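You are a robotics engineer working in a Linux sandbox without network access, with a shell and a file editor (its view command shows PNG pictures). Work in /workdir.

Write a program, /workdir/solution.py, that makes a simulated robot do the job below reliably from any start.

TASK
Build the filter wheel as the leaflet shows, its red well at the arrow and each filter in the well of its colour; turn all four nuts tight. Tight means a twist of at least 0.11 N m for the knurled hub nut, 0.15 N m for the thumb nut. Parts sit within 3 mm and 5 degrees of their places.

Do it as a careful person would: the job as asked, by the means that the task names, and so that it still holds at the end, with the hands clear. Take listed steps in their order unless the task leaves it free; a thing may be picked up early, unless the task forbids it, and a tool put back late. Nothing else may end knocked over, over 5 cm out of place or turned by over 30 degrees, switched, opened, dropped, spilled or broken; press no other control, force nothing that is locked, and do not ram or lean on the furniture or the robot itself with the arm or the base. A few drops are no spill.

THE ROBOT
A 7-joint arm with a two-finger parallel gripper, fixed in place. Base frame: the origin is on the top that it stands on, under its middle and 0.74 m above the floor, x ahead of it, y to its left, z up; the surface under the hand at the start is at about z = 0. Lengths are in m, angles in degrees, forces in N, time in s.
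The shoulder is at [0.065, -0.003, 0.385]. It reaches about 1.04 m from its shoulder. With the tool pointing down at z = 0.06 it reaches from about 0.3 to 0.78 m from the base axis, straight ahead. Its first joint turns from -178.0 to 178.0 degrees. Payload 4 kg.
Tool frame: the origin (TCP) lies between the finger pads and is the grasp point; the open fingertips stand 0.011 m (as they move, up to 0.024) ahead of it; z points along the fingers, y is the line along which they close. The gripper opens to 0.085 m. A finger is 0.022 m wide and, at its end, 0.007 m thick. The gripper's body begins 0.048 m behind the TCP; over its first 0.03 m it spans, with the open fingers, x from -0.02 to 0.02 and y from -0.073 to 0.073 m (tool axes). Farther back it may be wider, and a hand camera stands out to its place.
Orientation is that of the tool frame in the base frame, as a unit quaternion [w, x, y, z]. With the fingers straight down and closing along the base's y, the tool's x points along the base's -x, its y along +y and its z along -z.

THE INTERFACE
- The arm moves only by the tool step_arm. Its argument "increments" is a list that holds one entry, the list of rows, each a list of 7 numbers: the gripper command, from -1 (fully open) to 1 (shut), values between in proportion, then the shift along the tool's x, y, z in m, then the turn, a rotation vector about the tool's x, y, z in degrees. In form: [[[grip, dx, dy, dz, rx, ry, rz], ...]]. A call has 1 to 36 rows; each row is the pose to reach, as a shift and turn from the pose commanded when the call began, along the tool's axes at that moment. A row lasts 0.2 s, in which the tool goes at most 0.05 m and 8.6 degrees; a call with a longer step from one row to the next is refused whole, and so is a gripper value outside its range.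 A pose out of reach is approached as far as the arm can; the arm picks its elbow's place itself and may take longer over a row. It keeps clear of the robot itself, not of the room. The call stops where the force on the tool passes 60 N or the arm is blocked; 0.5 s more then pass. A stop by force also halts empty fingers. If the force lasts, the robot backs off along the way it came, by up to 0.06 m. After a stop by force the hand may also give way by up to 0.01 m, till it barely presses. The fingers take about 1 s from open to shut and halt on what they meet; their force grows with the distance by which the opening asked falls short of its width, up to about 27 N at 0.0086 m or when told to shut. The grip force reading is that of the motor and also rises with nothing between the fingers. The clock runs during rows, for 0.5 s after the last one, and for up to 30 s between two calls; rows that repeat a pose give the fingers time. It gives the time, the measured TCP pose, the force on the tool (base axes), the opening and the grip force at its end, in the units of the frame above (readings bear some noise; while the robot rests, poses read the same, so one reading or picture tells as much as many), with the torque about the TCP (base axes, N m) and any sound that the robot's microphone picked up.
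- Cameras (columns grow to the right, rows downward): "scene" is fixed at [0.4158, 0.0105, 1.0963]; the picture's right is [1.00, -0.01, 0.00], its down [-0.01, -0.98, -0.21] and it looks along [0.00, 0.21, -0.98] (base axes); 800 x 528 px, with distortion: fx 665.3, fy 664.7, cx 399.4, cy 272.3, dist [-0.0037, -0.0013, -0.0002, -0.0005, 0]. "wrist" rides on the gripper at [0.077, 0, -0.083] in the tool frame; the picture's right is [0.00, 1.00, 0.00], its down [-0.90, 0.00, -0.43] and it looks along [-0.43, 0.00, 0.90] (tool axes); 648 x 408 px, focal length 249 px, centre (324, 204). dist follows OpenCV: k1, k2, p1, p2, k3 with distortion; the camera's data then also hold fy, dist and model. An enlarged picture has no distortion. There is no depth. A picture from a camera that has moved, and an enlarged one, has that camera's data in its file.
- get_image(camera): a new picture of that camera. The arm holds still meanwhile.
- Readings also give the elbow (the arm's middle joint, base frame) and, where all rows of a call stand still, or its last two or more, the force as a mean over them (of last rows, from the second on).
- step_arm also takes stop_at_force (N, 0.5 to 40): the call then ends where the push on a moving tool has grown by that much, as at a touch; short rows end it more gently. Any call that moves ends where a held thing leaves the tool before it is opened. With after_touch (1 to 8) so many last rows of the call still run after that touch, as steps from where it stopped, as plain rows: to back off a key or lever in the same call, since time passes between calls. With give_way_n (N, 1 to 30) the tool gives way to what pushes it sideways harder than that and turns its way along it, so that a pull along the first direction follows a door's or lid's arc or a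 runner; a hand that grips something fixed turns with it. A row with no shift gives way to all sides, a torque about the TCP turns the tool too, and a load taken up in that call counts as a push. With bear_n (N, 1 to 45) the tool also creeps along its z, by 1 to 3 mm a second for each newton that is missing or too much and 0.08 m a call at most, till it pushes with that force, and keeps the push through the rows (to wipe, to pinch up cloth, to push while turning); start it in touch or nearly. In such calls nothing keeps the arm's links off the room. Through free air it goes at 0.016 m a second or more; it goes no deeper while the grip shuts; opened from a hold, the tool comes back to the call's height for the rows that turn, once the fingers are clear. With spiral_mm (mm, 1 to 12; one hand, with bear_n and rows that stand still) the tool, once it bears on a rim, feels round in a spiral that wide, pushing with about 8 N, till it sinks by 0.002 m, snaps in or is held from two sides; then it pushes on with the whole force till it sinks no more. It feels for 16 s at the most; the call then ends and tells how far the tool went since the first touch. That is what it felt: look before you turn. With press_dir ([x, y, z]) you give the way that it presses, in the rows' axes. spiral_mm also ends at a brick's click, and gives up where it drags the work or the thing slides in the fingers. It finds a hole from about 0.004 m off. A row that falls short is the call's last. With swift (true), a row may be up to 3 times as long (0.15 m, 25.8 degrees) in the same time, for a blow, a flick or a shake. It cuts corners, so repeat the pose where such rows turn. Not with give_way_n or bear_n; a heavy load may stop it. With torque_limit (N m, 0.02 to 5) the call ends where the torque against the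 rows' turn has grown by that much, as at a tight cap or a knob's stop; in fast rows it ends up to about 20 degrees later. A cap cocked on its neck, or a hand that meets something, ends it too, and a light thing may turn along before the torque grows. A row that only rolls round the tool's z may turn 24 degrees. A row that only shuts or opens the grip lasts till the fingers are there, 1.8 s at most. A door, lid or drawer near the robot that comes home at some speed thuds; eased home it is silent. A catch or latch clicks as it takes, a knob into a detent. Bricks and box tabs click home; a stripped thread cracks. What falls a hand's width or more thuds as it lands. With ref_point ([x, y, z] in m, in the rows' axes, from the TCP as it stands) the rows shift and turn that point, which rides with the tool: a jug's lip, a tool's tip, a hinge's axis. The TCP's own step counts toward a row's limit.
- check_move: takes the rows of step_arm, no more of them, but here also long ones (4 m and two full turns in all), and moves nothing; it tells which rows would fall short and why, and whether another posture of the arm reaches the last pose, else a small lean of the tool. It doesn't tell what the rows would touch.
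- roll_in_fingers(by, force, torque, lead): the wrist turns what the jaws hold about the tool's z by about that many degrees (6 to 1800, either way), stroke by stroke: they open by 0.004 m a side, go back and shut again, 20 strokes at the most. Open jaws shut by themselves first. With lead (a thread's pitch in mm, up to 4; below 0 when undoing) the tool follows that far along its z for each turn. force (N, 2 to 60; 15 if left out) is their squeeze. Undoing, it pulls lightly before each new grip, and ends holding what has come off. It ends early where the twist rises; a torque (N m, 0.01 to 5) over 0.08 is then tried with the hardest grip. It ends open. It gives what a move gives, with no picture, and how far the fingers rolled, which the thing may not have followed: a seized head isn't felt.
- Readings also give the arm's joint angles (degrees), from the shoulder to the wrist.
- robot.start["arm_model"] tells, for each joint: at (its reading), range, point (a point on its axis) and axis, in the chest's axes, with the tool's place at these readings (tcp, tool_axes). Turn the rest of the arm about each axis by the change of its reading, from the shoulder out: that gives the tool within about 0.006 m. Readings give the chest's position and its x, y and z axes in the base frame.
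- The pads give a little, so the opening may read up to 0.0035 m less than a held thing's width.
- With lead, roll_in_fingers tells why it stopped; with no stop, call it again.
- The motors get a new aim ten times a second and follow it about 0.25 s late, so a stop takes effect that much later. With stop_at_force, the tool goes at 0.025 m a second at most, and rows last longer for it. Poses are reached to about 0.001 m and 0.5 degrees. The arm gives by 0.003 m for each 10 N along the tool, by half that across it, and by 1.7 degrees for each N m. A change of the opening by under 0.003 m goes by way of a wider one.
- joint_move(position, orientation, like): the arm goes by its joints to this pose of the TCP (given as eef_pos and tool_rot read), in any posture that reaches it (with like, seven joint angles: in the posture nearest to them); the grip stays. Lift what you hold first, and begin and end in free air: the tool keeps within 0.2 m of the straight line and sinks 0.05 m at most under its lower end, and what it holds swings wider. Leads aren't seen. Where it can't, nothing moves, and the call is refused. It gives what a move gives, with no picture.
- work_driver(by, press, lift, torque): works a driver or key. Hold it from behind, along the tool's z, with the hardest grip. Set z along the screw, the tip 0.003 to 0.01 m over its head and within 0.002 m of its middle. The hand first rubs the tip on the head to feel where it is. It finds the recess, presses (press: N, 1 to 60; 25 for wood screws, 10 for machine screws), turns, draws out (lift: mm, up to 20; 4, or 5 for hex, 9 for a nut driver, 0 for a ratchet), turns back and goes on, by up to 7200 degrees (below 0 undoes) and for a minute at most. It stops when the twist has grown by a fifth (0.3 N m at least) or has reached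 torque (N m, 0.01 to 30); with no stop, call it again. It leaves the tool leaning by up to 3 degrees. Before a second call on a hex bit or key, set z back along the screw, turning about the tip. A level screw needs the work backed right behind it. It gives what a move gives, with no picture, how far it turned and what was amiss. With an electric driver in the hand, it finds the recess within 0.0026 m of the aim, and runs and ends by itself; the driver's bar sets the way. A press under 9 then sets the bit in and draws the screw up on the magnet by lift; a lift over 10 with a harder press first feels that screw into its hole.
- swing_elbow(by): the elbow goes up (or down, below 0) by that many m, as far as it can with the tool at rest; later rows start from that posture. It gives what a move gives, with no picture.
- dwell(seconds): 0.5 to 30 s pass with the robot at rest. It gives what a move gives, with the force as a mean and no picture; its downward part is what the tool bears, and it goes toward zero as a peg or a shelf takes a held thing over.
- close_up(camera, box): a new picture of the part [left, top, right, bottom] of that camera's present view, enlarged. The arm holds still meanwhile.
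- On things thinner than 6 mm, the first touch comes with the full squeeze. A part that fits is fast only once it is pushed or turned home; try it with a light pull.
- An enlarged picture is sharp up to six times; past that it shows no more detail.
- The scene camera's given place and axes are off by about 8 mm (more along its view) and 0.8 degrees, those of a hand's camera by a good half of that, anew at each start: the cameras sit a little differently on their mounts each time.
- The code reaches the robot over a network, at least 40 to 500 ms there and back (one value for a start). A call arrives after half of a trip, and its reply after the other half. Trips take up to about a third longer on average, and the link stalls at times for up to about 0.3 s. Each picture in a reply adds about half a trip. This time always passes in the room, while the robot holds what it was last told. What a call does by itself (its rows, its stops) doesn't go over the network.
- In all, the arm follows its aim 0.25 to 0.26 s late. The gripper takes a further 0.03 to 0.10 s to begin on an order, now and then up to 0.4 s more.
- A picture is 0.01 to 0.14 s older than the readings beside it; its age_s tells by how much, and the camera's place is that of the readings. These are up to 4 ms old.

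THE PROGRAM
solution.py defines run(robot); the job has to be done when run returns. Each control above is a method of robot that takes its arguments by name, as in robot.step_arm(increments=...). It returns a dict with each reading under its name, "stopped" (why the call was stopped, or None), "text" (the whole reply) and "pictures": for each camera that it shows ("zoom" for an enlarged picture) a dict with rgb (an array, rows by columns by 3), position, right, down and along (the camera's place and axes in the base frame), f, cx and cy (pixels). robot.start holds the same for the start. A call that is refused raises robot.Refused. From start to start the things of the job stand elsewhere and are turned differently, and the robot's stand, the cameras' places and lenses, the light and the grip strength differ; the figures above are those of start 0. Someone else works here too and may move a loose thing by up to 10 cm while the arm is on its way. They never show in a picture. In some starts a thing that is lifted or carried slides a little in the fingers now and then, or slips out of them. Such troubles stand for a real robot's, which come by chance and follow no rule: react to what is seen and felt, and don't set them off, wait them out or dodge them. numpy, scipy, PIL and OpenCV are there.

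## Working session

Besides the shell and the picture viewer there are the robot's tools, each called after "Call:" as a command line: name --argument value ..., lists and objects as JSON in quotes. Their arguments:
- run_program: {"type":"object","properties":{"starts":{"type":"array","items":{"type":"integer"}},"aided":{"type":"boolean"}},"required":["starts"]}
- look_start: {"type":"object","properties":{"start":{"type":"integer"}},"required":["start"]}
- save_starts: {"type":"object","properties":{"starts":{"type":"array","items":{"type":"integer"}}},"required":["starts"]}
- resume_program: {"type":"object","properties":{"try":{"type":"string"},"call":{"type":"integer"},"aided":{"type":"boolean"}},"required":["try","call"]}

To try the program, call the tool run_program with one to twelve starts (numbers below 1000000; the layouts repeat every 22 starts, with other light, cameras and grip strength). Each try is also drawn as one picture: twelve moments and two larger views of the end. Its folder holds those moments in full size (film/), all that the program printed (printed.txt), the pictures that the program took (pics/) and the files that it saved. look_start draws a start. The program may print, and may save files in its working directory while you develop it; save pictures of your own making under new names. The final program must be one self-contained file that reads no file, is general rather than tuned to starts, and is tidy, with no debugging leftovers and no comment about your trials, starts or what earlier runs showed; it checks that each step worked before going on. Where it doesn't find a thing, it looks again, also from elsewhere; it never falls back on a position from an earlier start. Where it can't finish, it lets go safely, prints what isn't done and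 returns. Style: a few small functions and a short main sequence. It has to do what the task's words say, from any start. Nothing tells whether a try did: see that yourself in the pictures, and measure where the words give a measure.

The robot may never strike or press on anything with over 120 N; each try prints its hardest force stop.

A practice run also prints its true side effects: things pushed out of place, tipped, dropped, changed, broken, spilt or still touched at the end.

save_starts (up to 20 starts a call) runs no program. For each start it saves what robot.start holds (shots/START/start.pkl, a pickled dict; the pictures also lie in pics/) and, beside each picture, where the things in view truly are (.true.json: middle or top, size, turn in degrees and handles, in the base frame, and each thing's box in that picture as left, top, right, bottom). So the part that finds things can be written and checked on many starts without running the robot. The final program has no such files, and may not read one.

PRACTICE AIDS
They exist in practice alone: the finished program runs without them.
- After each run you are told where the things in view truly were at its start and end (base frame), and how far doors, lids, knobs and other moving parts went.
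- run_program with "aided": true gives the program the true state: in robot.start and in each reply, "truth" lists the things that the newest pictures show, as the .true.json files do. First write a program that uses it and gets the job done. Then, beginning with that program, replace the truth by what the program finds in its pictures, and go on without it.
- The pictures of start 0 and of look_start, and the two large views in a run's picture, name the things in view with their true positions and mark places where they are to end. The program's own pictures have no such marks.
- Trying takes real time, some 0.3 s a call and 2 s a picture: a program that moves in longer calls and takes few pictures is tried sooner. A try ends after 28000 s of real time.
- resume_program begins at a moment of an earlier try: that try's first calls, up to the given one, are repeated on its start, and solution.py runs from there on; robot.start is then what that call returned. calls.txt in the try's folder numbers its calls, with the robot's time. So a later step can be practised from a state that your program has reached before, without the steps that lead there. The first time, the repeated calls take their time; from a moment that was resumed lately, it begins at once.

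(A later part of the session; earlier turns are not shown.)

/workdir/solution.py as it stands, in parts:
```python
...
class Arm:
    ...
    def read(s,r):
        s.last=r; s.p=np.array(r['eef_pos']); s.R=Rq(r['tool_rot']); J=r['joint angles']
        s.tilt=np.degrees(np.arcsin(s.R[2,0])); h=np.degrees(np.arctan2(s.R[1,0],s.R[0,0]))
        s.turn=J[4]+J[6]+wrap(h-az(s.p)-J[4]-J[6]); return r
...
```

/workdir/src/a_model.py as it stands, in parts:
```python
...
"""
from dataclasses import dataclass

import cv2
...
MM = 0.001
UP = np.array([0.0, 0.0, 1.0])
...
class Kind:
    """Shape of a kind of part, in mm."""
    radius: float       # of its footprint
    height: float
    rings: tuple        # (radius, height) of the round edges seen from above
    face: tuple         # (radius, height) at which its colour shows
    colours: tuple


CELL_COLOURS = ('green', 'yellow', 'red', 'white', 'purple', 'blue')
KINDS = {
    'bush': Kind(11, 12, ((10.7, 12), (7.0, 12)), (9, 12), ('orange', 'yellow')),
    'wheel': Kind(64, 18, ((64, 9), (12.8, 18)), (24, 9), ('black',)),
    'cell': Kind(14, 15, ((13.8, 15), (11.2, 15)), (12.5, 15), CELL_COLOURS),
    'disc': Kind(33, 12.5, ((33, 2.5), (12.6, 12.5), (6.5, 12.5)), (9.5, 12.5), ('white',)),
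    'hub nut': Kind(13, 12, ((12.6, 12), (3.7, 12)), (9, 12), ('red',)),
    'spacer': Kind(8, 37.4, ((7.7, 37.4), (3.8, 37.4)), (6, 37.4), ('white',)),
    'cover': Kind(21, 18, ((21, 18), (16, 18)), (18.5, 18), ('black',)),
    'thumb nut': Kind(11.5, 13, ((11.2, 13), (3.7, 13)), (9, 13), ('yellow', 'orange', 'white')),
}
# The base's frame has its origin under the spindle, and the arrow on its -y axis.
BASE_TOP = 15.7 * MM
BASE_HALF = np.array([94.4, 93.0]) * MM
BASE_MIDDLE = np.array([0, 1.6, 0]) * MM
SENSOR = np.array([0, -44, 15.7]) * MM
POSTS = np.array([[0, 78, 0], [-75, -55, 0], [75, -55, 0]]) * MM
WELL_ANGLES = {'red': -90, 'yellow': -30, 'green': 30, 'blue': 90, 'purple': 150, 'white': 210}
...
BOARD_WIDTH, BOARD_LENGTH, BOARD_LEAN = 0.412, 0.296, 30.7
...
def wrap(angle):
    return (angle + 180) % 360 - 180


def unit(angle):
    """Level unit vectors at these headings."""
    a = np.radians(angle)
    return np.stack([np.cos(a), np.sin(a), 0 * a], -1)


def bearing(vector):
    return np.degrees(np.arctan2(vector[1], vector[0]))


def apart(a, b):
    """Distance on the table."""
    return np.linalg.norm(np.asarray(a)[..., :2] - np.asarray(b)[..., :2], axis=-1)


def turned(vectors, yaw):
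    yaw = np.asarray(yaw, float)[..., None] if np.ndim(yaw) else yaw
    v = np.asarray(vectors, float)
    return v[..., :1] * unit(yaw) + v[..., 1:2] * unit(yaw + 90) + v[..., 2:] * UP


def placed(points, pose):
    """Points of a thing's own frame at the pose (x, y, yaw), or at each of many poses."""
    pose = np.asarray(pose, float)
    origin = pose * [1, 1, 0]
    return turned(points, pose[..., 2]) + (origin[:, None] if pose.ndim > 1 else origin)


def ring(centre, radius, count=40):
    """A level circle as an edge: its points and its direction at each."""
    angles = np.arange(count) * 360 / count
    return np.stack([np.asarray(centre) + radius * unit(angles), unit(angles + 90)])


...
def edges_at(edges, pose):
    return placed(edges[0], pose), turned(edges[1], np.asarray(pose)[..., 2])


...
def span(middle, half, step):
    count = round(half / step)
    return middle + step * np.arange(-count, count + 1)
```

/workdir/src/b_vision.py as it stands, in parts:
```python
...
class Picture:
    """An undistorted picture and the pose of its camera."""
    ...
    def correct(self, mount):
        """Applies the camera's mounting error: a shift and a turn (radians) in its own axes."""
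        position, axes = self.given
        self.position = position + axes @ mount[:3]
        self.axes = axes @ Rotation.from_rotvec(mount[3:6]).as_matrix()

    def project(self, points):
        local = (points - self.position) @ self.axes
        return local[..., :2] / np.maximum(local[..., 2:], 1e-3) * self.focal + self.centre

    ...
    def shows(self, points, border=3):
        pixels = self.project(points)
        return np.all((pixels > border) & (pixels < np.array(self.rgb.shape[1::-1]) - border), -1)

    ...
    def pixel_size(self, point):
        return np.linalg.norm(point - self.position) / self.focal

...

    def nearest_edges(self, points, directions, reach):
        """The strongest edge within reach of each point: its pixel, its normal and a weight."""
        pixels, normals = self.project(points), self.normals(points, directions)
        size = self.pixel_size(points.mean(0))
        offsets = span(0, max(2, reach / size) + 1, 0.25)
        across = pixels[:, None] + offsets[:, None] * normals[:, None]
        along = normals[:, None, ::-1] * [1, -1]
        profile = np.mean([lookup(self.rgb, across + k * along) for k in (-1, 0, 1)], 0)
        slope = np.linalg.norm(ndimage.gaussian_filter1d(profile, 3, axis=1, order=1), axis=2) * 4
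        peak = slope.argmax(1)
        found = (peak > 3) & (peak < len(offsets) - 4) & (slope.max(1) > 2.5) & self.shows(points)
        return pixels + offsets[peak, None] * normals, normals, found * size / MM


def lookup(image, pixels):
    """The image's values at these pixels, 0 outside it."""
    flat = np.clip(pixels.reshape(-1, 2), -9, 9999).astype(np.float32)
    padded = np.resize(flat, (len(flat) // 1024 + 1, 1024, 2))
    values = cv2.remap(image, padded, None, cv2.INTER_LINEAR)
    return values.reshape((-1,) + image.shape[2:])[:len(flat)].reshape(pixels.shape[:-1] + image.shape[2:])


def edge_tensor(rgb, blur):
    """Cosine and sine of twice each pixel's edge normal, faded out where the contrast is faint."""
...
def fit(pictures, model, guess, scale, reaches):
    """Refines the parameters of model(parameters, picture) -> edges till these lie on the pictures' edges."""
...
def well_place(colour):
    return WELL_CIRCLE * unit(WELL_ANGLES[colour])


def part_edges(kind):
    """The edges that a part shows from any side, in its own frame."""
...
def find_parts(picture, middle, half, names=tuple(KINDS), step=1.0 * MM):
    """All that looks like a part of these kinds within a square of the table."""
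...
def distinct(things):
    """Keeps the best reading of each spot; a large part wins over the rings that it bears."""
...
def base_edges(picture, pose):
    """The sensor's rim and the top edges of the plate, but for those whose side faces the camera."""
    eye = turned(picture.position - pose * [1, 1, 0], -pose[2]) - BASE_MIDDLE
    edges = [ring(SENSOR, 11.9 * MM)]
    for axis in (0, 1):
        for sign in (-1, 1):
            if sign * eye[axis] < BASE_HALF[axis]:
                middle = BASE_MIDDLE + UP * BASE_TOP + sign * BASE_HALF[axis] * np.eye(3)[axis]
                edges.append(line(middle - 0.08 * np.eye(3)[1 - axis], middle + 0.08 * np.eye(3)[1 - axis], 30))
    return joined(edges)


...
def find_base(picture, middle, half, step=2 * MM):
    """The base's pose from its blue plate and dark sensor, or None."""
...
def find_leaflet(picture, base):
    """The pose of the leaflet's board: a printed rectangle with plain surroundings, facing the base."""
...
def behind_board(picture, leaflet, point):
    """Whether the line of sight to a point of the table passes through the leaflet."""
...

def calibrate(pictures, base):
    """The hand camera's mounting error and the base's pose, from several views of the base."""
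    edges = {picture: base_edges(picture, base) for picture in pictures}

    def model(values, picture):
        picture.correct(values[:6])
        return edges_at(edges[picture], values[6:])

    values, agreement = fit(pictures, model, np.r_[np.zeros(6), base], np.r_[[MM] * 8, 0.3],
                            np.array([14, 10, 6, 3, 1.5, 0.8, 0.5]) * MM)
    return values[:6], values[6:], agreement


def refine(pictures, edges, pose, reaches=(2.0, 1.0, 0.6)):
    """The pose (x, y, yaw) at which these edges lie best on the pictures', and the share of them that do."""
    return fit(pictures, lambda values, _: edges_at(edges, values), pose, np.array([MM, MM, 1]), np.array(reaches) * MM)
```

View /workdir/v/a.png

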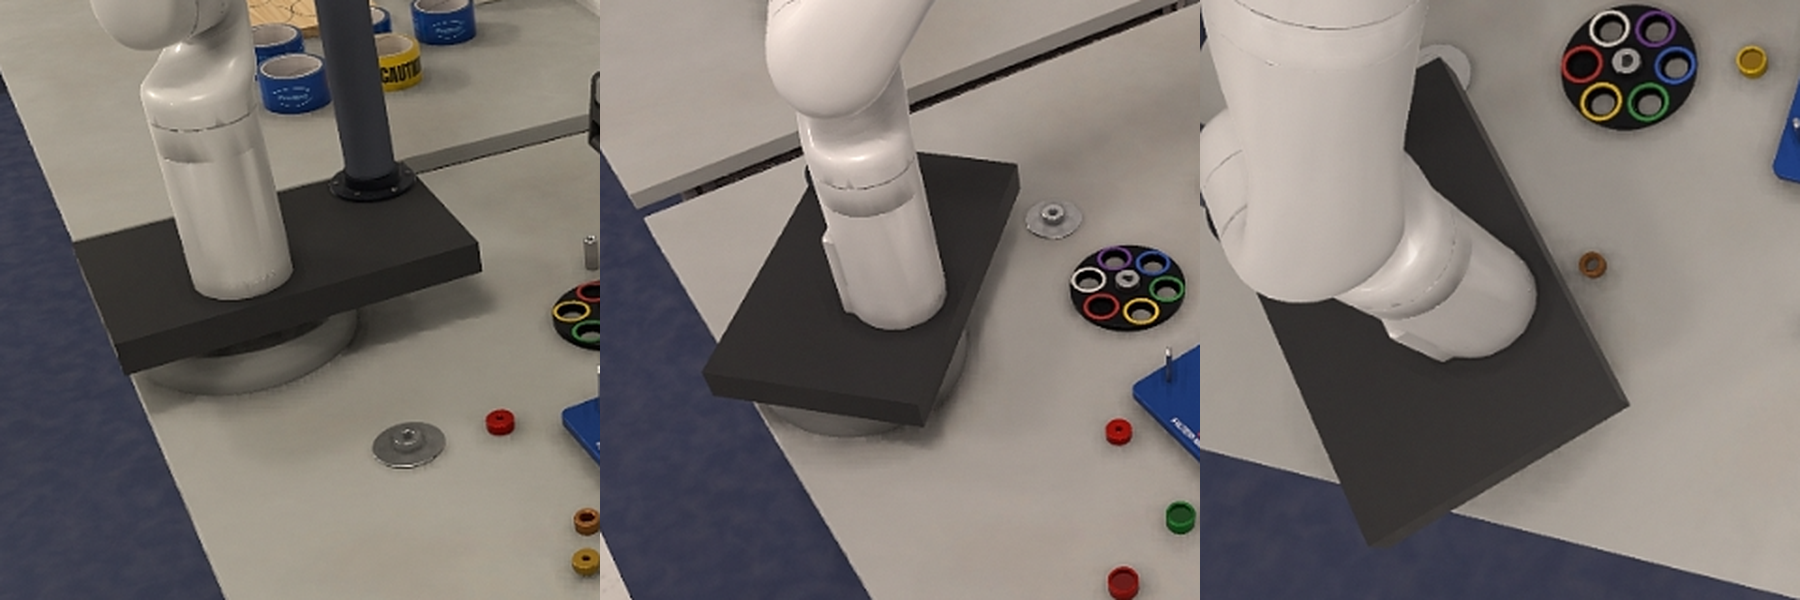

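```bash
cd /workdir; python3 - <<'E'
s=open('src/b_vision.py').read()
a=s.index('    def nearest_edges'); b=s.index('def lookup')
s=s[:a]+'''    def nearest_edges(self, points, directions, reach):
        """The strongest edge within reach of each point: its pixel, its normal and a weight."""
        pixels, normals = self.project(points), self.normals(points, directions)
        size = self.pixel_size(points.mean(0))
        offsets = span(0, max(2, reach / size) + 1, 0.25)
        across = pixels[:, None] + offsets[:, None] * normals[:, None]
        along = normals[:, None, ::-1] * [1, -1]
        profile = np.mean([lookup(self.rgb, across + k * along) for k in (-1, 0, 1)], 0)
        slope = np.linalg.norm(ndimage.gaussian_filter1d(profile, 3, axis=1, order=1), axis=2) * 4
        peak = slope[:, 1:-1].argmax(1) + 1
        before, top, after = (slope[np.arange(len(peak)), peak + k] for k in (-1, 0, 1))
        shift = offsets[peak] + np.clip(0.125 * (after - before) / np.maximum(2 * top - before - after, 1e-6), -0.2, 0.2)
        found = (peak > 3) & (peak < len(offsets) - 4) & (top > 2.5) & self.shows(points)
        return pixels + shift[:, None] * normals, normals, found * size / MM

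    def blue_only(self):
        """The same view with nothing but how much bluer than red each pixel is."""
        other = copy.copy(self)
        other.rgb = np.dstack([0.6 * (self.rgb[..., 2] - self.rgb[..., 0])] * 3)
        return other


'''+s[b:]
a=s.index('def calibrate'); b=s.index('def refine')
s=s[:a]+'''def calibrate(pictures, base):
    """From several views of the base: the hand camera's mounting error, the base's pose and the table's level."""
    edges = {picture.blue_only(): base_edges(picture, base) for picture in pictures}

    def model(values, picture):
        picture.correct(values[:6])
        points, directions = edges_at(edges[picture], values[6:9])
        return points + UP * values[9], directions

    values, agreement = fit(list(edges), model, np.r_[np.zeros(6), base, 0], np.r_[[MM] * 8, 0.3, 0.2 * MM],
                            np.array([14, 10, 6, 3, 1.5, 0.8, 0.5]) * MM)
    return values[:6], values[6:9], values[9], agreement


'''+s[b:]
s=s.replace("edges = [ring(SENSOR, 11.9 * MM)]","edges = [ring(SENSOR, 11.8 * MM)]")
open('src/b_vision.py','w').write(s)
s=open('src/a_model.py').read()
s=s.replace("from dataclasses import dataclass\n","import copy\nfrom dataclasses import dataclass\n")
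s=s.replace("BASE_TOP = 15.7 * MM","BASE_TOP = 16 * MM").replace("[94.4, 93.0]","[94.55, 93.1]").replace("[0, -44, 15.7]","[0, -43.9, 16.9]")
s=s.replace('''    colours: tuple

''','''    colours: tuple
    grip: tuple         # width between the pads, and height of the fingertips over its foot

''')
for a,b in [("('orange', 'yellow'))","(22, 3)"),("(24, 9), ('black',))","(26, 11)"),("CELL_COLOURS)","(28, 8)"),("(9.5, 12.5), ('white',))","(25.5, 4.5)"),("('red',))","(26, 3)"),("(6, 37.4), ('white',))","(16, 22)"),("(18.5, 18), ('black',))","(42, 6.5)"),("'orange', 'white'))","(23, 4)")]:
    assert s.count(a)==1,a
    s=s.replace(a,a[:-1]+', '+b+')')
open('src/a_model.py','w').write(s)
E
cat > src/c_arm.py <<'E'

# ------------------------------------------------------------------ the arm

SHOULDER = np.array([0.06, 0, 0.385])
WRIST_BACK = 0.3095
CAMERA = np.array([0.0769, 0, -0.083])
CAMERA_PITCH = 25.5
FULL_OPENING = 0.0853
WIDE_VIEW = (133, 0, 515, 240)
BASE_VIEW = (70, 0, 578, 320)


class Setback(Exception):
    """A step that didn't work this time."""


@dataclass(frozen=True, eq=False)
class Pose:
    """A tool pose: the camera's side faces the heading, and a tilt leans the fingers that way."""
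    point: np.ndarray
    heading: float
    tilt: float = 0.0

    @property
    def axes(self):
        c, s = np.cos(np.radians(self.tilt)), np.sin(np.radians(self.tilt))
        return turned([[c, 0, s], [0, -1, 0], [s, 0, -c]], self.heading).T

    @property
    def polar(self):
        """Radius and azimuth about the first joint, height, the wrist's turn from straight out, tilt."""
        azimuth = bearing(self.point - SHOULDER)
        return np.array([apart(self.point, SHOULDER), azimuth, self.point[2], wrap(self.heading - azimuth), self.tilt])

    @staticmethod
    def from_polar(radius, azimuth, height, turn, tilt):
        return Pose(SHOULDER * [1, 1, 0] + radius * unit(azimuth) + UP * height, azimuth + turn, tilt)

    def shifted(self, by):
        return Pose(self.point + by, self.heading, self.tilt)

    def at_height(self, z):
        return self.shifted(UP * (z - self.point[2]))

    def in_reach(self):
        stretch = np.linalg.norm(self.point - WRIST_BACK * self.axes[:, 2] - SHOULDER)
        return 0.25 < stretch < 0.728 and abs(self.polar[3]) < 160


def path(polars, step):
    """Poses from the first polar pose through the others, at most one step apart."""
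    poses = []
    for a, b in zip(polars, polars[1:]):
        d = b - a
        length = np.linalg.norm([d[0], np.radians(d[1]) * max(a[0], b[0]), d[2]])
        count = int(np.ceil(max(length / step, np.hypot(d[1] + d[3], d[4]) / 8, 0.1)))
        poses += [Pose.from_polar(*(a + d * k / count)) for k in range(1, count + 1)]
    return poses


def tip_ahead(opening):
    """How far the fingertips stand ahead of the TCP at this opening."""
    return np.sqrt(0.0575 ** 2 - (0.037 - (FULL_OPENING - opening) / 2) ** 2) - 0.033


def hand_points(opening):
    """Points on the outside of the fingers, the gripper, its camera and the wrist, in the tool frame."""
    half, tip = opening / 2 / MM, tip_ahead(opening) / MM
    sections = [(11, half, tip), (11, half + 7, tip), (11, half + 9, tip - 15), (12, half + 13, tip - 30),
                (16, half + 22, tip - 40), (20, half + 30, tip - 50), (20, 68, -60), (20, 68, -90)]
    fingers = [(k * x, side * y, z) for x, y, z in sections for k in (-1, -0.5, 0, 0.5, 1) for side in (-1, 1)]
    boxes = [(x, side * y, z) for x, y, z in [(-57, 17, -80), (-57, 17, -118), (65, 15, -76), (92, 15, -76),
                                              (99, 15, -105), (78, 48, -128), (78, 48, -168)] for side in (-1, 0, 1)]
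    body = [ring(UP * z, radius, 12)[0] for z, radius in [(-80, 40), (-130, 40), (-200, 45), (-260, 55), (-320, 60)]]
    return np.concatenate([fingers, boxes, *body]) * MM


class Arm:
    """The robot's controls, in a frame whose z is zero on the table."""

    def __init__(self, robot):
        self.robot = robot
        self.opening = FULL_OPENING
        self.level, self.mount, self.scene_shift = 0.0, np.zeros(6), np.zeros(3)
        self.note(robot.start)

    def note(self, reply):
        self.reply, self.width = reply, reply['width']
        self.axes = Rotation.from_quat(np.roll(reply['tool_rot'], -1)).as_matrix()
        self.pose = Pose(np.array(reply['eef_pos']) - UP * self.level, bearing(self.axes[:, 0]),
                         np.degrees(np.arcsin(self.axes[2, 0])))
        self.polar = self.pose.polar
        roll = reply['joint angles'][4] + reply['joint angles'][6]
        self.polar[3] = roll + wrap(self.polar[3] - roll)
        return reply

    def rows(self, poses):
        grip = float(np.clip(1 - 2 * self.opening / FULL_OPENING, -1, 1))
        return [[[grip, *map(float, (pose.point - self.pose.point) @ self.axes),
                  *map(float, Rotation.from_matrix(self.axes.T @ pose.axes).as_rotvec(degrees=True))] for pose in poses]]

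    def steps(self, waypoints, step=0.04):
        return path([self.polar] + [pose.polar for pose in waypoints], step)

    def play(self, poses, **options):
        """Runs through the poses. Gives the reason for a stop, or None."""
        for first in range(0, len(poses), 36):
            reply = self.note(self.robot.step_arm(increments=self.rows(poses[first:first + 36]), **options))
            if reply['stopped']:
                return reply['stopped']
        return None

    def move(self, *waypoints, step=0.04):
        """A move through free air."""
        poses = self.steps(waypoints, step)
        stopped = self.play(poses + poses[-1:])
        if stopped or np.linalg.norm(self.pose.point - waypoints[-1].point) > 6 * MM:
            raise Setback(f'a move ended short ({stopped})')

    def settle(self, pose):
        """Comes to a pose close by as exactly as the arm can."""
        for _ in range(4):
            self.move(pose)
            if apart(self.pose.point, pose.point) < 0.35 * MM:
                return

    def feel(self, pose, force, step=2 * MM):
        """Moves slowly toward a pose and stops at a touch. Tells whether it touched."""
        return self.play(self.steps([pose], step), stop_at_force=force) is not None

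    def set_fingers(self, opening):
        self.opening = opening
        grip = self.rows([self.pose])[0][0][0]
        self.note(self.robot.step_arm(increments=[[[grip, 0, 0, 0, 0, 0, 0]] * 2]))

    def can_follow(self, waypoints):
        poses = self.steps(waypoints)
        picks = np.unique(np.linspace(0, len(poses) - 1, 30).round().astype(int))
        return 'every row is in reach' in self.robot.check_move(increments=self.rows([poses[i] for i in picks]))['text']

    def wrist_picture(self, box=WIDE_VIEW):
        raw = self.robot.close_up(camera='wrist', box=[int(round(edge)) for edge in box])['pictures']['zoom']
        return Picture(raw, self.pose.point + self.axes @ CAMERA, self.mount)

    def wrist_zoom(self, point, half):
        """An enlarged picture of what lies within half of a point."""
        c, s = np.cos(np.radians(CAMERA_PITCH)), np.sin(np.radians(CAMERA_PITCH))
        axes = np.array([[0, -c, -s], [1, 0, 0], [0, -s, c]])
        local = ((point - self.pose.point) @ self.axes - CAMERA) @ axes - self.mount[:3]
        size = np.clip(249 * half / local[2], 34, 204) * np.array([324 / 204, 1])
        middle = np.clip(249 * local[:2] / local[2] + [324, 204], size, [648, 408] - size)
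        return self.wrist_picture([*(middle - size), *(middle + size)])

    def scene_picture(self, box=(0, 0, 800, 528)):
        raw = self.robot.close_up(camera='scene', box=list(box))['pictures']['zoom']
        return Picture(raw, raw['position'] + self.scene_shift)

E
cat > src/d_table.py <<'E'

# ------------------------------------------------------------------ the table: what is where, and ways round it

TRAVEL_HEIGHT = 0.125
COVER_MIDDLE, COVER_HALF = np.array([0, 9, 0]) * MM, np.array([88, 79]) * MM


def solid(point, radius, height, half=(0, 0), yaw=0):
    """An upright block with round corners that stands on the table."""
    return [point[0], point[1], yaw, half[0], half[1], radius, height]


def solids_of(thing):
    kind = KINDS[thing.kind]
    if thing.kind == 'cover':
        middle, small = placed(np.array([COVER_MIDDLE, SENSOR]), thing.pose)
        return [solid(thing.pose, 21 * MM, 18 * MM), solid(small, 16 * MM, 12 * MM),
                solid(middle, 0, 4 * MM, COVER_HALF, thing.pose[2])]
    return [solid(thing.pose, kind.radius * MM, kind.height * MM)]


class Table:
    """What is known of the work place."""

    def __init__(self):
        self.base = self.leaflet = None
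        self.things = []

    def on_base(self, point):
        return np.all(np.abs(turned((point - self.base) * [1, 1, 0], -self.base[2]) - BASE_MIDDLE)[:2] < BASE_HALF)

    def solids(self, without=None):
        """All obstacles but the leaflet. Of the thing left out, only a cover's small ring counts."""
        found = [solid([0.008, 0.05], 0, 0.1, (0.11, 0.172)), solid(SHOULDER, 0.05, 0.45), solid([-0.03, 0.16], 0.04, 1),
                 solid(placed(BASE_MIDDLE, self.base), 0, BASE_TOP, BASE_HALF + MM, self.base[2]),
                 solid(self.base, 64 * MM, 72 * MM)] + [solid(post, 12 * MM, 72 * MM) for post in placed(POSTS, self.base)]
        for thing in self.things:
            found += solids_of(thing)[1:2] if thing is without else solids_of(thing)
        return np.array(found)

    def room(self, points, solids):
        """The least distance from these points to an obstacle."""
        points = points.reshape(-1, 3)
        offset = points[:, None, :2] - solids[:, :2]
        local = np.stack([(offset * unit(solids[:, 2] + turn)[:, :2]).sum(-1) for turn in (0, 90)], -1)
        excess = np.abs(local) - solids[:, 3:5]
        beside = np.linalg.norm(np.maximum(excess, 0), axis=-1) + np.minimum(excess.max(-1), 0) - solids[:, 5]
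        x, y, z = turned(points - self.leaflet * [1, 1, 0], -self.leaflet[2]).T
        lean = np.radians(BOARD_LEAN)
        board = np.max([np.abs(x) - BOARD_WIDTH / 2, z * np.sin(lean) - y * np.cos(lean), z - 0.26], 0) - 0.01
        return min(np.maximum(beside, points[:, 2:] - solids[:, 6]).min(), board.min(), (0.19 - y).min())

    def room_for(self, poses, shape, without=None):
        """The same for a shape that rides with the tool, through these poses."""
        points = np.array([pose.point + shape @ pose.axes.T for pose in poses])
        return self.room(points, self.solids(without)) if points[..., 2].min() > 0 else -1.0

    def update(self, picture, found):
        """Takes new sightings in the place of older ones at the same spots."""
        found = [thing for thing in distinct(found)
                 if not self.on_base(thing.pose) and not behind_board(picture, self.leaflet, thing.pose)]
        self.things = found + [old for old in self.things if all(
            apart(old.pose, new.pose) > (0.025 if old.kind == new.kind else 0.015) for new in found)]
        return found

    def candidates(self, kind, colour):
        return sorted((thing for thing in self.things if thing.kind == kind and colour in (None, thing.colour)),
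                      key=lambda thing: -thing.score)


def route(arm, table, goal, load=None):
    """Waypoints to a goal in free air: straight if that is clear, else higher or nearer to the robot."""
    shape = hand_points(max(arm.width, arm.opening))
    shape = shape if load is None else np.concatenate([shape, load])
    here, there = arm.polar, goal.polar
    options = [[goal]]
    for height in (max(here[2], there[2], TRAVEL_HEIGHT), 0.2, 0.32):
        options.append([arm.pose.at_height(height), goal.at_height(height), goal])
        for radius in (0.45, 0.33):
            options.append([Pose.from_polar(radius, end[1], height, np.clip(end[3], -150, 150), 0) for end in (here, there)] + [goal])
            options.append([arm.pose.at_height(height)] + options[-1])
    wanted = min(0.012, table.room_for([arm.pose, goal], shape) - 2 * MM)
    for waypoints in options:
        poses = arm.steps(waypoints, 0.015)
        if all(pose.in_reach() for pose in poses[4:]) and table.room_for(poses, shape) > wanted:
            return waypoints
    return None


def travel(arm, table, goal, load=None):
    waypoints = route(arm, table, goal, load)
    if waypoints is None:
        raise Setback('no clear way there')
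    arm.move(*waypoints)


def first_possible(arm, table, plans, load=None):
    """Of (cost, poses) pairs, the cheapest whose poses the arm can get to and run through; and the way there."""
    for _, poses in sorted(plans, key=lambda plan: plan[0])[:25]:
        waypoints = route(arm, table, poses[0], load)
        if waypoints and arm.can_follow(waypoints + poses[1:]):
            return poses, waypoints
    raise Setback('the arm finds no way to get there')


def viewpoint(point, heading, tilt, distance, off_centre=12):
    """The tool pose that has a point this far from the camera, a little above the picture's middle."""
    sight = Pose(point, heading, tilt - CAMERA_PITCH + off_centre).axes[:, 2]
    return Pose(point - distance * sight - Pose(point, heading, tilt).axes @ CAMERA, heading, tilt)


def aim_camera(arm, table, point, distance, heading=None):
    """Brings the hand camera over a point, with the tool as upright and as near to this heading as it can be."""
    azimuth, shape, plans = bearing(point - SHOULDER), hand_points(FULL_OPENING), []
    for turn in range(-150, 151, 30):
        for tilt in (0, -12, 12, -24, 24, -36, 36, 48):
            for extra in (0, 0.05):
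                pose = viewpoint(point, azimuth + turn, tilt, distance + extra)
                if pose.point[2] > 0.07 and pose.in_reach() and table.room_for([pose], shape) > 0.02:
                    swing = abs(turn - wrap((azimuth if heading is None else heading) - azimuth))
                    plans.append((abs(tilt) + swing / 10 + extra * 200, [pose]))
    arm.opening = FULL_OPENING
    arm.move(*first_possible(arm, table, plans)[1])


def park(arm, azimuth):
    """Draws the hand up and in, and swings it to this azimuth."""
    here = arm.polar
    arm.move(Pose.from_polar(min(here[0], 0.6), here[1], max(here[2], 0.22), np.clip(here[3], -150, 150), here[4]),
             Pose.from_polar(0.36, here[1], 0.3, np.clip(here[3], -150, 150), 0), Pose.from_polar(0.36, azimuth, 0.3, 0, 0))


def survey(arm, table):
    """Looks for loose parts with the scene camera, tile by tile."""
    found = []
    for top in (0, 165, 330):
        for left in (0, 250, 500):
            picture = arm.scene_picture((left, top, left + 300, top + 198))
            found += find_parts(picture, table.base, 0.68)
    table.update(picture, found)


def glance(arm, table, point, half):
    """Looks for loose parts round a point with the hand camera."""
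    picture = arm.wrist_picture()
    return table.update(picture, find_parts(picture, point, half))


def get_bearings(arm, table):
    """Finds the base and the leaflet, and calibrates both cameras on the base."""
    for azimuth in (-45, -80, -10):
        park(arm, azimuth)
        overview = arm.scene_picture()
        rough = find_base(overview, SHOULDER + [0.3, 0.1, 0], 0.7)
        if rough is not None:
            leaflet, score = find_leaflet(overview, rough)
            if score > 0.5:
                break
    else:
        raise Setback('the base or the leaflet is not in sight')
    table.base, table.leaflet = rough, leaflet
    survey(arm, table)
    azimuth, pictures = bearing(rough - SHOULDER), []
    for turn, tilt, distance, aside in ((0, 0, 0.33, 0), (0, 28, 0.27, 0), (-120, 0, 0.25, 0.04), (-40, 0, 0.22, -0.04),
                                        (110, 0, 0.23, 0.04), (0, -20, 0.27, 0)):
        pose = viewpoint(table.base * [1, 1, 0] + aside * unit(azimuth + turn + 90), azimuth + turn, tilt, distance, 8)
        if pose.in_reach() and route(arm, table, pose):
            travel(arm, table, pose)
            pictures.append(arm.wrist_picture(BASE_VIEW))
            if len(pictures) == 1:
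                seen = find_base(pictures[0], table.base, 0.3)
                if seen is None:
                    raise Setback('the hand camera does not see the base')
                table.base = seen
    arm.mount, table.base, arm.level, agreement = calibrate(pictures, table.base)
    arm.note(arm.reply)
    log('calibration', arm.mount * 1e3, table.base, arm.level, agreement, len(pictures))
    if agreement < 0.7:
        raise Setback('the views of the base disagree')
    arm.scene_shift = (table.base - rough) * [1, 1, 0]
    table.leaflet = leaflet + arm.scene_shift
    for thing in table.things:
        thing.pose = thing.pose + arm.scene_shift

E
cat > src/e_task.py <<'E'

# ------------------------------------------------------------------ picking up

def grasp_pose(thing, heading, tilt):
    """The tool pose whose pads meet the part's sides, with the fingertips just clear of what lies below."""
    width, tips = np.array(KINDS[thing.kind].grip) * MM
    lean = np.radians(tilt)
    tips = min(tips, max(2.5 * MM, tips - abs(tilt) * 0.3 * MM)) if thing.kind in ('cell', 'spacer') else tips
    middle = thing.pose * [1, 1, 0] + UP * (tips + 11 * MM * abs(np.sin(lean))) + 11 * MM * np.sin(lean) * np.cos(lean) * unit(heading)
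    return Pose(middle - tip_ahead(width) * Pose(middle, heading, tilt).axes[:, 2], heading, tilt)


def above(pose, height):
    """Where the tool comes from and goes to: straight up, or back along the fingers where they lean inward."""
    return pose.shifted(height * (UP if pose.tilt >= 0 else -pose.axes[:, 2]))


def grasp_plans(table, thing, opening, avoid=(), suits=lambda heading: True):
    azimuth, shape, plans = bearing(thing.pose - SHOULDER), hand_points(opening), []
    for tilt in (0, -8, 10, -16, 20, -24, 30, -32, 40, 48, 55):
        for turn in range(-150, 151, 10) if tilt == 0 else range(-60, 61, 10):
            pose = grasp_pose(thing, azimuth + turn, tilt)
            sweep = [above(pose, height) for height in (0.09, 0.06, 0.03, 0.01, 0)]
            if all(step.in_reach() for step in sweep) and (tilt or suits(pose.heading)):
                room = table.room_for(sweep, shape, thing)
                tried = sum(abs(wrap(pose.heading - heading)) < 25 for heading in avoid)
                if room > -2 * MM:
                    cost = 30 * (tilt != 0) + abs(tilt) / 2 + abs(turn) / 30 + 15 * tried - 8 * min(room / MM, 3) - min(room / MM, 12)
                    plans.append((cost, [sweep[0], pose]))
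    return plans


def locate(arm, table, kind, colour):
    """Finds a loose part and measures its pose from close by."""
    for _ in range(6):
        if not table.candidates(kind, colour):
            raise Setback('not found')
        guess = table.candidates(kind, colour)[0]
        top = UP * KINDS[kind].height * MM
        plans = grasp_plans(table, guess, (KINDS[kind].grip[0] + 10) * MM)
        heading = min(plans, key=lambda plan: plan[0])[1][1].heading if plans else None
        aim_camera(arm, table, guess.pose * [1, 1, 0] + top, 0.23 if kind in ('wheel', 'cover') else 0.19, heading)
        table.things.remove(guess)
        seen = [thing for thing in glance(arm, table, guess.pose, 0.16)
                if thing.kind == kind and colour in (None, thing.colour) and apart(thing.pose, guess.pose) < 0.03]
        if seen:
            thing = min(seen, key=lambda thing: apart(thing.pose, guess.pose))
            picture = arm.wrist_zoom(thing.pose * [1, 1, 0] + top, 0.075 if kind == 'cover' else (KINDS[kind].radius + 12) * MM)
            thing.pose, agreement = refine([picture], part_edges(kind), thing.pose)
            log('located', kind, colour, guess.pose, thing.pose, thing.score, agreement)
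            return thing
    raise Setback('not found')


def in_hand(arm, kind, origin, yaw):
    """Measures a held part: its foot's place and its yaw, pitch."""
    edges = part_edges(kind)
    top = UP * KINDS[kind].height * MM
    picture = arm.wrist_zoom(origin + top, 0.06 if kind in ('wheel', 'cover') else (KINDS[kind].radius + 8) * MM)

    def model(values, _):
        turn = Rotation.from_rotvec(arm.axes[:, 1] * values[3], degrees=True).as_matrix()
        return (turned(edges[0], yaw) - top) @ turn.T + top + origin + values[:3], turned(edges[1], yaw) @ turn.T

    values, agreement = fit([picture], model, np.zeros(4), np.array([MM, MM, MM, 1]), np.array([2, 1, 0.5]) * MM)
    log('  in hand', turned(values[:3], -arm.pose.heading) * 1e3, values[3], agreement)
    return values


def pick(arm, table, thing, suits):
    width = KINDS[thing.kind].grip[0] * MM
    (start, pose), waypoints = first_possible(arm, table, grasp_plans(table, thing, width + 10 * MM, suits=suits))
    arm.opening = width + 10 * MM
    arm.move(*waypoints, above(pose, (KINDS[thing.kind].height - KINDS[thing.kind].grip[1] + 8) * MM))
    if arm.feel(pose, 6, 4 * MM):
        arm.move(start)
        raise Setback('the fingers met something')
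    arm.settle(pose)
    before = arm.pose
    arm.set_fingers(0)
    log('picked', pose.polar, 'err', (before.point - pose.point) * 1e3, (arm.pose.point - pose.point) * 1e3, 'width', arm.width, arm.reply['contact_force'], arm.reply['grip_force'])
    if abs(arm.width - width + MM) > 3 * MM:
        arm.set_fingers(width + 10 * MM)
        arm.move(start)
        raise Setback('the fingers missed it')
    table.things.remove(thing)
    offset = (thing.pose * [1, 1, 0] - arm.pose.point) @ arm.axes * [1, 0, 1]
    yaw = thing.pose[2] - arm.pose.heading
    in_hand(arm, thing.kind, arm.pose.point + arm.axes @ offset, thing.pose[2])
    arm.move(start)
    return offset, yaw, pose.tilt


# ------------------------------------------------------------------ putting in place

def measure_base(arm, table):
    picture = arm.wrist_picture(BASE_VIEW)
    pose, agreement = refine([picture.blue_only()], base_edges(picture, table.base), table.base, (5, 2, 1, 0.6))
    log('  base', (pose - table.base) * [1e3, 1e3, 1], agreement)
    table.base = pose
    return picture


def install(arm, table, kind, colour, place, entry, seat, headings):
    def suits(heading):
        if kind not in ('wheel', 'cover'):
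            return True
        return abs(wrap(heading - thing.pose[2] + table.base[2] - bearing(table.base - SHOULDER))) < 140

    while True:
        thing = locate(arm, table, kind, colour)
        offset, yaw, tilt = pick(arm, table, thing, suits)
        if tilt == 0:
            break
        raise Setback('tilted')
    azimuth = bearing(placed(place, table.base) - SHOULDER)

    def over(z):
        if kind in ('wheel', 'cover'):
            heading = table.base[2] - yaw
        else:
            heading = min((table.base[2] + h for h in headings), key=lambda h: abs(wrap(h - azimuth))) if headings else azimuth
        pose = Pose(placed(place, table.base) + UP * z, heading)
        return pose.shifted(-pose.axes @ offset)

    travel(arm, table, over(0.088), offset[None])
    in_hand(arm, kind, arm.pose.point + arm.axes @ offset, yaw + arm.pose.heading)
    picture = measure_base(arm, table)
    if kind == 'cell':
        edges = part_edges('wheel')[:, 80:] + [[[0, 0, 28 * MM]], [[0, 0, 0]]]
        wheel, agreement = refine([picture], edges, table.base, (3, 1.5, 0.8))
        log('  wheel', (wheel - table.base) * [1e3, 1e3, 1], agreement)
        place = turned(place, wheel[2] - table.base[2])
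    arm.settle(over(entry + 3 * MM))
    log('  at entry', (arm.pose.point - over(entry + 3 * MM).point) * 1e3)

    def foot():
        return (arm.pose.point + arm.axes @ offset)[2]

    touched = arm.feel(over(max(entry - 8 * MM, seat - 3 * MM)), 6, 1 * MM)
    log('  in', touched, foot(), arm.reply['contact_force'], arm.reply['stopped'])
    if not touched and entry - 8 * MM > seat:
        touched = arm.feel(arm.pose.at_height(over(seat + 4 * MM).point[2]), 8, 4 * MM)
        log('  down', touched, foot(), arm.reply['contact_force'])
        if not touched:
            touched = arm.feel(arm.pose.at_height(over(seat - 3 * MM).point[2]), 6, 1 * MM)
            log('  seat', touched, foot(), arm.reply['contact_force'])
    if 'nut' in kind:
        for _ in range(5):
            reply = arm.note(arm.robot.roll_in_fingers(by=1800, torque=0.2, lead=1.0))
            log('  roll', foot(), arm.polar, reply['stopped'], reply['text'])
            if reply['stopped'] or 'twist' in reply['text']:
                break
    arm.set_fingers((KINDS[kind].grip[0] + 5) * MM)
    arm.move(arm.pose.at_height(0.135))
    arm.wrist_zoom(placed(place, table.base) + UP * seat, 0.05)


def run(robot):
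    arm, table = Arm(robot), Table()
    get_bearings(arm, table)
    log([(t.kind, t.colour, round(t.score, 2)) for t in table.things])
    centre = np.zeros(3)
    steps = [('bush', None, centre, 0.0693, 0.016, None), ('wheel', None, centre, 0.0693, 0.028, None)]
    steps += [('cell', colour, well_place(colour), 0.0375, 0.031, (WELL_ANGLES[colour], WELL_ANGLES[colour] + 180)) for colour in CELL_COLOURS]
    steps += [('disc', None, centre, 0.0693, 0.046, None), ('hub nut', None, centre, 0.0693, 0.0585, None)]
    steps += [('spacer', None, post, 0.068, 0.016, (bearing(post), bearing(post) + 180)) for post in POSTS]
    steps += [('cover', None, centre, 0.070, 0.0534, None)] + [('thumb nut', None, post, 0.068, 0.0574, None) for post in POSTS]
    for step in steps:
        install(arm, table, *step)
    park(arm, arm.polar[1])
E
cat > src/z_debug.py <<'E'


np.set_printoptions(precision=4, suppress=True, linewidth=200)


def log(*a):
    print(*[round(float(x), 4) if isinstance(x, (float, np.floating)) else x for x in a])
E
cat > build.sh <<'E'
cd /workdir; cat src/[a-e]_*.py src/z_debug.py > solution.py; python3 -m py_compile solution.py
E
sh build.sh
```

```text
(no output)
```

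Call:
run_program --starts '[0]'

```text
start 0: the program crashed; ended at 832 s after 398 calls; force stops 0; side effects: fw nut1 is still touched; picture: runs/010_start0/film.png
truly, at the start (base frame, m): wheel base middle [0.351, 0.292, 0.035], turned 0.0 degrees; bronze bush middle [0.396, 0.098, 0.006], turned 77.0 degrees; filter wheel middle [0.125, 0.329, 0.009], turned 4.0 degrees; filter cell middle [0.489, 0.107, 0.008], turned 105.0 degrees; filter cell middle [0.552, 0.216, 0.008], turned -50.0 degrees; filter cell middle [0.744, 0.238, 0.008], turned 36.0 degrees; filter cell middle [0.716, 0.291, 0.008], turned -67.0 degrees; filter cell middle [0.424, 0.148, 0.008], turned 88.0 degrees; filter cell middle [0.496, 0.182, 0.008], turned 69.0 degrees; clamp disc middle [-0.009, 0.285, 0.007], turned -31.0 degrees; spacer sleeve middle [0.05, 0.584, 0.019], turned -62.0 degrees; spacer sleeve middle [0.165, 0.235, 0.019], turned -149.0 degrees; spacer sleeve middle [0.024, 0.428, 0.019], turned 128.0 degrees; wheel cover middle [0.558, 0.407, 0.009], turned -4.0 degrees; knurled hub nut middle [0.318, 0.461, 0.006], turned -104.0 degrees; thumb nut middle [0.518, 0.279, 0.007], turned 18.0 degrees
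truly, at the end (base frame, m): wheel base middle [0.351, 0.292, 0.035], turned 0.0 degrees; filter wheel middle [0.351, 0.29, 0.037], turned 0.0 degrees; filter cell middle [0.351, 0.245, 0.039], turned -179.0 degrees; filter cell middle [0.313, 0.311, 0.039], turned 38.0 degrees; filter cell middle [0.313, 0.267, 0.039], turned 77.0 degrees; clamp disc middle [0.351, 0.29, 0.053], turned -99.0 degrees; spacer sleeve middle [0.276, 0.235, 0.035], turned -166.0 degrees; wheel cover middle [0.35, 0.302, 0.059], turned 0.0 degrees; knurled hub nut middle [0.351, 0.29, 0.066], turned -114.0 degrees; thumb nut middle [0.351, 0.368, 0.064], turned 29.0 degrees; thumb nut middle [0.836, 0.405, 0.096], turned 96.0 degrees; magnifying glass middle [0.82, 0.63, 0.009], turned -20.0 degrees
9: the force on the tool changed by as much as was asked; the commanded pose now lies on the row's line, as far along as the tool got
  roll 0.0612 [   0.4687   51.68      0.0896 -210.3632    0.0702] None t: 707.8
eef_pos: [0.3506, 0.3677, 0.0893]
tool_rot: [-0.001, -0.185, 0.983, 0.002]
contact_force: [0.9, 0.3, 0.2]
mean force: [-0.04, -0.07, -0.21]
ft_torque: [-0.01, 0.0, -0.01]
width: 0.0328
grip_force: 0.1
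joint angles: [78.2, 54.3, 42.9, 103.4, -52.4, 44.6, -165.7]
elbow: [0.1366, 0.3353, 0.6261]
chest position: [-0.0001, 0.0001, 0.3849]
chest axes: [[1.0, 0.0, 0.0], [0.0, 1.0, 0.0], [0.0, 0.0, 1.0]]
fingers rolled: 930.0
strokes: 6
  roll 0.0599 [   0.4694   51.6433    0.0883 -210.9107   -0.584 ] None t: 778.1
eef_pos: [0.3513, 0.3681, 0.088]
tool_rot: [0.005, -0.18, 0.984, 0.001]
contact_force: [-0.1, -0.5, 0.2]
mean force: [0.0, -0.04, 0.09]
ft_torque: [-0.02, 0.01, -0.01]
width: 0.0328
grip_force: 0.0
joint angles: [79.1, 54.7, 43.8, 103.8, -53.5, 44.2, -165.5]
elbow: [0.1319, 0.3374, 0.6235]
chest position: [-0.0001, 0.0001, 0.3849]
chest axes: [[1.0, 0.0, 0.0], [0.0, 1.0, 0.0], [0.0, 0.0, 1.0]]
fingers rolled: 900.0
strokes: 6
  roll 0.0587 [   0.4688   51.6265    0.0871 -136.3572   -0.2939] the twist at the wrist rose to the torque asked for t: 816.8
eef_pos: [0.351, 0.3675, 0.0868]
tool_rot: [-0.006, 0.739, -0.674, 0.002]
contact_force: [-0.7, 0.6, 0.5]
mean force: [0.0, 0.02, 0.11]
ft_torque: [0.03, 0.01, 0.0]
width: 0.0328
grip_force: 0.0
joint angles: [68.9, 49.7, 26.4, 103.7, -36.1, 34.6, -105.0]
elbow: [0.1831, 0.2993, 0.6528]
chest position: [-0.0001, 0.0001, 0.3849]
chest axes: [[1.0, 0.0, 0.0], [0.0, 1.0, 0.0], [0.0, 0.0, 1.0]]
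fingers rolled: 335.0
strokes: 4
stopped: the twist at the wrist rose to the torque asked for
located thumb nut None [0.8397 0.3947 0.    ] [ 0.8354  0.4046 -8.3778] 0.8118 0.9625
picked [ 0.8673 27.5579  0.0305  0.     30.    ] err [-0.1627  0.0671  0.9197] [-0.2627  0.0671  0.7197] width 0.021 [-0.4, 0.2, 0.1] 27.2
  in hand [ 0.0027  0.     -1.4153] -13.9867 0.9625
Traceback (most recent call last):
  File "solution.py", line 952, in run
    install(arm, table, *step)
    ~~~~~~~^^^^^^^^^^^^^^^^^^^
  File "solution.py", line 897, in install
    raise Setback('tilted')
<run_path>.Setback: tilted
```

```bash
cd /workdir/runs/010_start0; grep -v -E '^(eef_pos|tool_rot|contact_f|mean f|ft_t|width|grip_f|joint a|elbow|chest)' printed.txt | sed 's/the force on the tool changed.*/TOUCH/; s/  */ /g' | cut -c1-170 | awk 'NR<32 || (NR>62 && NR<112) || (NR>128 && NR<160)'
```

```text
calibration [-2.8305 3.8445 0.734 3.771 -1.9275 -5.9202] [ 0.351 0.2901 -0.3351] -0.0003 0.9554 5
[('wheel', 'black', 0.79), ('cover', 'black', 0.67), ('cell', 'blue', 0.89), ('bush', 'orange', 0.89), ('cell', 'red', 0.88), ('thumb nut', 'yellow', 0.87), ('cell', 'gre
located bush None [0.3933 0.0968 0. ] [0.3964 0.0979 0.0415] 0.8427 0.825
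picked [ 0.3503 16.2238 0.0273 0. 0. ] err [ 0.0236 -0.4779 0.4284] [0.1236 0.0221 0.5284] width 0.0219 [0.1, 0.1, 0.4] 27.1
 in hand [1.8115 0.0533 2.6022] 3.4606 1.0
 in hand [-1.2066 -0.2142 -1.7447] -2.6686 0.8375
 base [-0.2419 0.1158 -0.0182] 0.8063
 at entry [ 0.1415 0.0748 -0.1987]
 in False 0.0607 [0.3, 0.5, -0.5] None
 down False 0.0206 [-1.1, -0.3, 0.1]
 seat True 0.0162 [0.1, -0.1, 0.4]
located wheel None [0.123 0.3358 3. ] [0.1247 0.3287 4.2905] 0.9999 0.9598
picked [ 0.335 78.8701 0.035 0. 0. ] err [ 0.0314 0.5884 -0.3493] [ 0.0314 0.5884 -0.3493] width 0.0252 [0.3, -0.1, -0.8] 26.9
 in hand [ 0.9035 -0.2294 0.3605] -0.1279 0.7768
 in hand [ 0.631 -0.3235 0.4677] 0.1245 0.7723
 base [ 0.4305 -0.307 0.035 ] 0.4375
 at entry [-0.5079 -0.3765 -0.2015]
 in False 0.0614 [-0.3, 0.1, -0.4] None
 down False 0.0321 [-2.7, -2.5, -0.2]
 seat True 0.0283 [-1.0, -2.7, -2.0]
located cell green [0.7454 0.2288 0. ] [0.7444 0.2373 0.0362] 0.8693 0.8875
picked [ 0.7243 19.1199 0.0319 0. 0. ] err [ 0.0263 -0.0518 -0.1115] [ 0.0263 -0.1518 -0.2115] width 0.0275 [-0.6, -0.1, 0.1] 26.6
 in hand [ 0.1758 -0.3828 0.4472] -0.7903 0.975
 in hand [ 0.4907 -0.0864 0.348 ] -1.9638 0.9375
 base [-0.5565 0.3016 -0.0001] 0.4769
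 wheel [0.0739 0.0465 0.1259] 0.6181
 at entry [0.6228 0.1609 0.2012]
 in False 0.0304 [-0.6, 0.1, 0.4] None
located cell yellow [0.5522 0.211 0. ] [0.5522 0.2157 0.0309] 0.9029 0.85
picked [ 0.5374 23.6651 0.0319 0. 0. ] err [-0.1288 -0.4163 -0.0115] [-0.1288 -0.4163 0.0885] width 0.0274 [-0.3, 0.3, 0.1] 26.3
 in hand [ 0.095 0.0174 -0.0433] -0.5338 0.9125
 in hand [-0.2481 0.0712 -0.1012] -0.9943 0.925
 in hand [-1.8967 -0.1971 -1.8497] -5.3336 0.8875
 base [-0.7212 -0.0439 0.1096] 0.5538
 wheel [ 0.233 -0.0096 -0.8916] 0.5486
 at entry [-0.3939 0.0809 0.0991]
 in False 0.0301 [-1.7, 1.0, 2.2] None
located disc None [-0.009 0.2851 -0. ] [-0.0089 0.2855 -3.9837] 0.6967 0.9583
picked [ 0.2937 103.5588 0.0286 0. 0. ] err [-0.5384 1.0627 0.019 ] [ 0.0616 1.4627 -0.181 ] width 0.0248 [0.1, -0.8, 0.2] 26.8
 in hand [ 0.4045 -0.222 0.1539] 1.5362 0.825
 in hand [ 0.952 -0.099 0.4551] 1.0625 0.8
 base [ 0.8334 -0.0091 -0.1688] 0.625
 at entry [-0.0711 0.1332 0.1902]
 in False 0.0613 [-0.4, -0.5, -0.3] None
 down False 0.0501 [-2.1, 0.8, 0.8]
 seat True 0.0463 [-2.2, 0.2, 1.0]
located hub nut None [0.3216 0.4639 0. ] [ 0.3185 0.4608 -0.0016] 0.8057 0.725
picked [ 0.5284 60.7076 0.027 0. 0. ] err [-0.1286 0.065 0.2507] [-0.1286 0.065 0.1507] width 0.0238 [0.8, -0.6, 0.1] 27.3
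 in hand [ 1.6042 -0.0886 1.6807] 1.2039 0.85
 in hand [-0.0139 -0.2181 -0.2917] 0.1375 0.75
 base [-0.2697 -0.4765 -0.0269] 0.65
 at entry [-0.553 0.1573 -0.198 ]
 in True 0.0657 [0.4, 0.1, 0.8] stopped in row 10: TOUCH
 roll 0.063 [ 0.411 44.8522 0.0902 -220.3786 0.4358] None t: 382.7
fingers rolled: 940.0
strokes: 6
 roll 0.0617 [ 0.4103 44.8914 0.0889 -220.762 0.1919] None t: 454.9
fingers rolled: 900.0
strokes: 6
 roll 0.0615 [ 0.4103 44.8617 0.0887 -137.5451 -1.2816] the twist at the wrist rose to the torque asked for t: 494.1
fingers rolled: 310.0
strokes: 4
stopped: the twist at the wrist rose to the torque asked for
located spacer None [0.024 0.4281 0. ] [0.024 0.4285 4.7958] 0.5779 0.925
picked [ 0.43 94.8082 0.0465 0. 0. ] err [ 0.3423 -0.6778 -0.573 ] [ 0.3423 -0.6778 -0.673 ] width 0.0155 [-0.5, 0.6, 0.1] 26.8
 in hand [-2.6045 -0.397 -3.5798] -6.1585 0.925
 in hand [-2.469 -0.2425 -2.8667] -1.2646 0.775
 base [ 0.5377 -3.1484 -0.0356] 0.4538
 at entry [ 0.1799 -0.6162 0.8006]
 in True 0.0683 [-0.3, -0.8, 0.6] stopped in row 8: TOUCH
located spacer None [0.163 0.2398 0. ] [ 0.1655 0.2349 -0.0174] 0.66 0.825
picked [ 0.2575 65.8212 0.0465 0. 0. ] err [-0.0799 -0.2362 -0.073 ] [ 0.0201 -0.1362 0.027 ] width 0.0157 [0.7, 0.4, 0.2] 27.1
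 in hand [ 1.6017 -0.2441 1.2875] -1.6032 0.8
 in hand [1.1682 0.675 1.2748] -1.2217 0.925
 base [0.0069 3.2477 0.1596] 0.4313
 at entry [ 0.0035 -0.0295 -0.6987]
 in False 0.0612 [-0.1, -0.5, -0.8] None
 down False 0.0203 [-0.7, 0.2, -0.7]
 seat True 0.0158 [0.3, -0.6, 0.4]
located spacer None [0.0537 0.5941 0. ] [0.0493 0.5845 0.377 ] 0.6315 0.9
 in hand [-0.1851 -0.2252 0.1639] 0.8312 0.9625
 in hand [-1.1784 -0.2524 -1.108 ] -0.0389 0.9875
 base [ 0.2429 -0.4414 0.1296] 0.3462
 at entry [-0.4224 0.0756 -0.399 ]
 in True 0.0639 [0.1, 0.3, -0.3] stopped in row 9: TOUCH
 roll 0.0612 [ 0.4687 51.68 0.0896 -210.3632 0.0702] None t: 707.8
fingers rolled: 930.0
strokes: 6
 roll 0.0599 [ 0.4694 51.6433 0.0883 -210.9107 -0.584 ] None t: 778.1
fingers rolled: 900.0
strokes: 6
 roll 0.0587 [ 0.4688 51.6265 0.0871 -136.3572 -0.2939] the twist at the wrist rose to the torque asked for t: 816.8
fingers rolled: 335.0
strokes: 4
stopped: the twist at the wrist rose to the torque asked for
located thumb nut None [0.8397 0.3947 0. ] [ 0.8354 0.4046 -8.3778] 0.8118 0.9625
picked [ 0.8673 27.5579 0.0305 0. 30. ] err [-0.1627 0.0671 0.9197] [-0.2627 0.0671 0.7197] width 0.021 [-0.4, 0.2, 0.1] 27.2
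 in hand [ 0.0027 0. -1.4153] -13.9867 0.9625
Traceback (most recent call last):
 File "solution.py", line 952, in run
 install(arm, table, *step)
 ~~~~~~~^^^^^^^^^^^^^^^^^^^
 File "solution.py", line 897, in install
 raise Setback('tilted')
<run_path>.Setback: tilted
```

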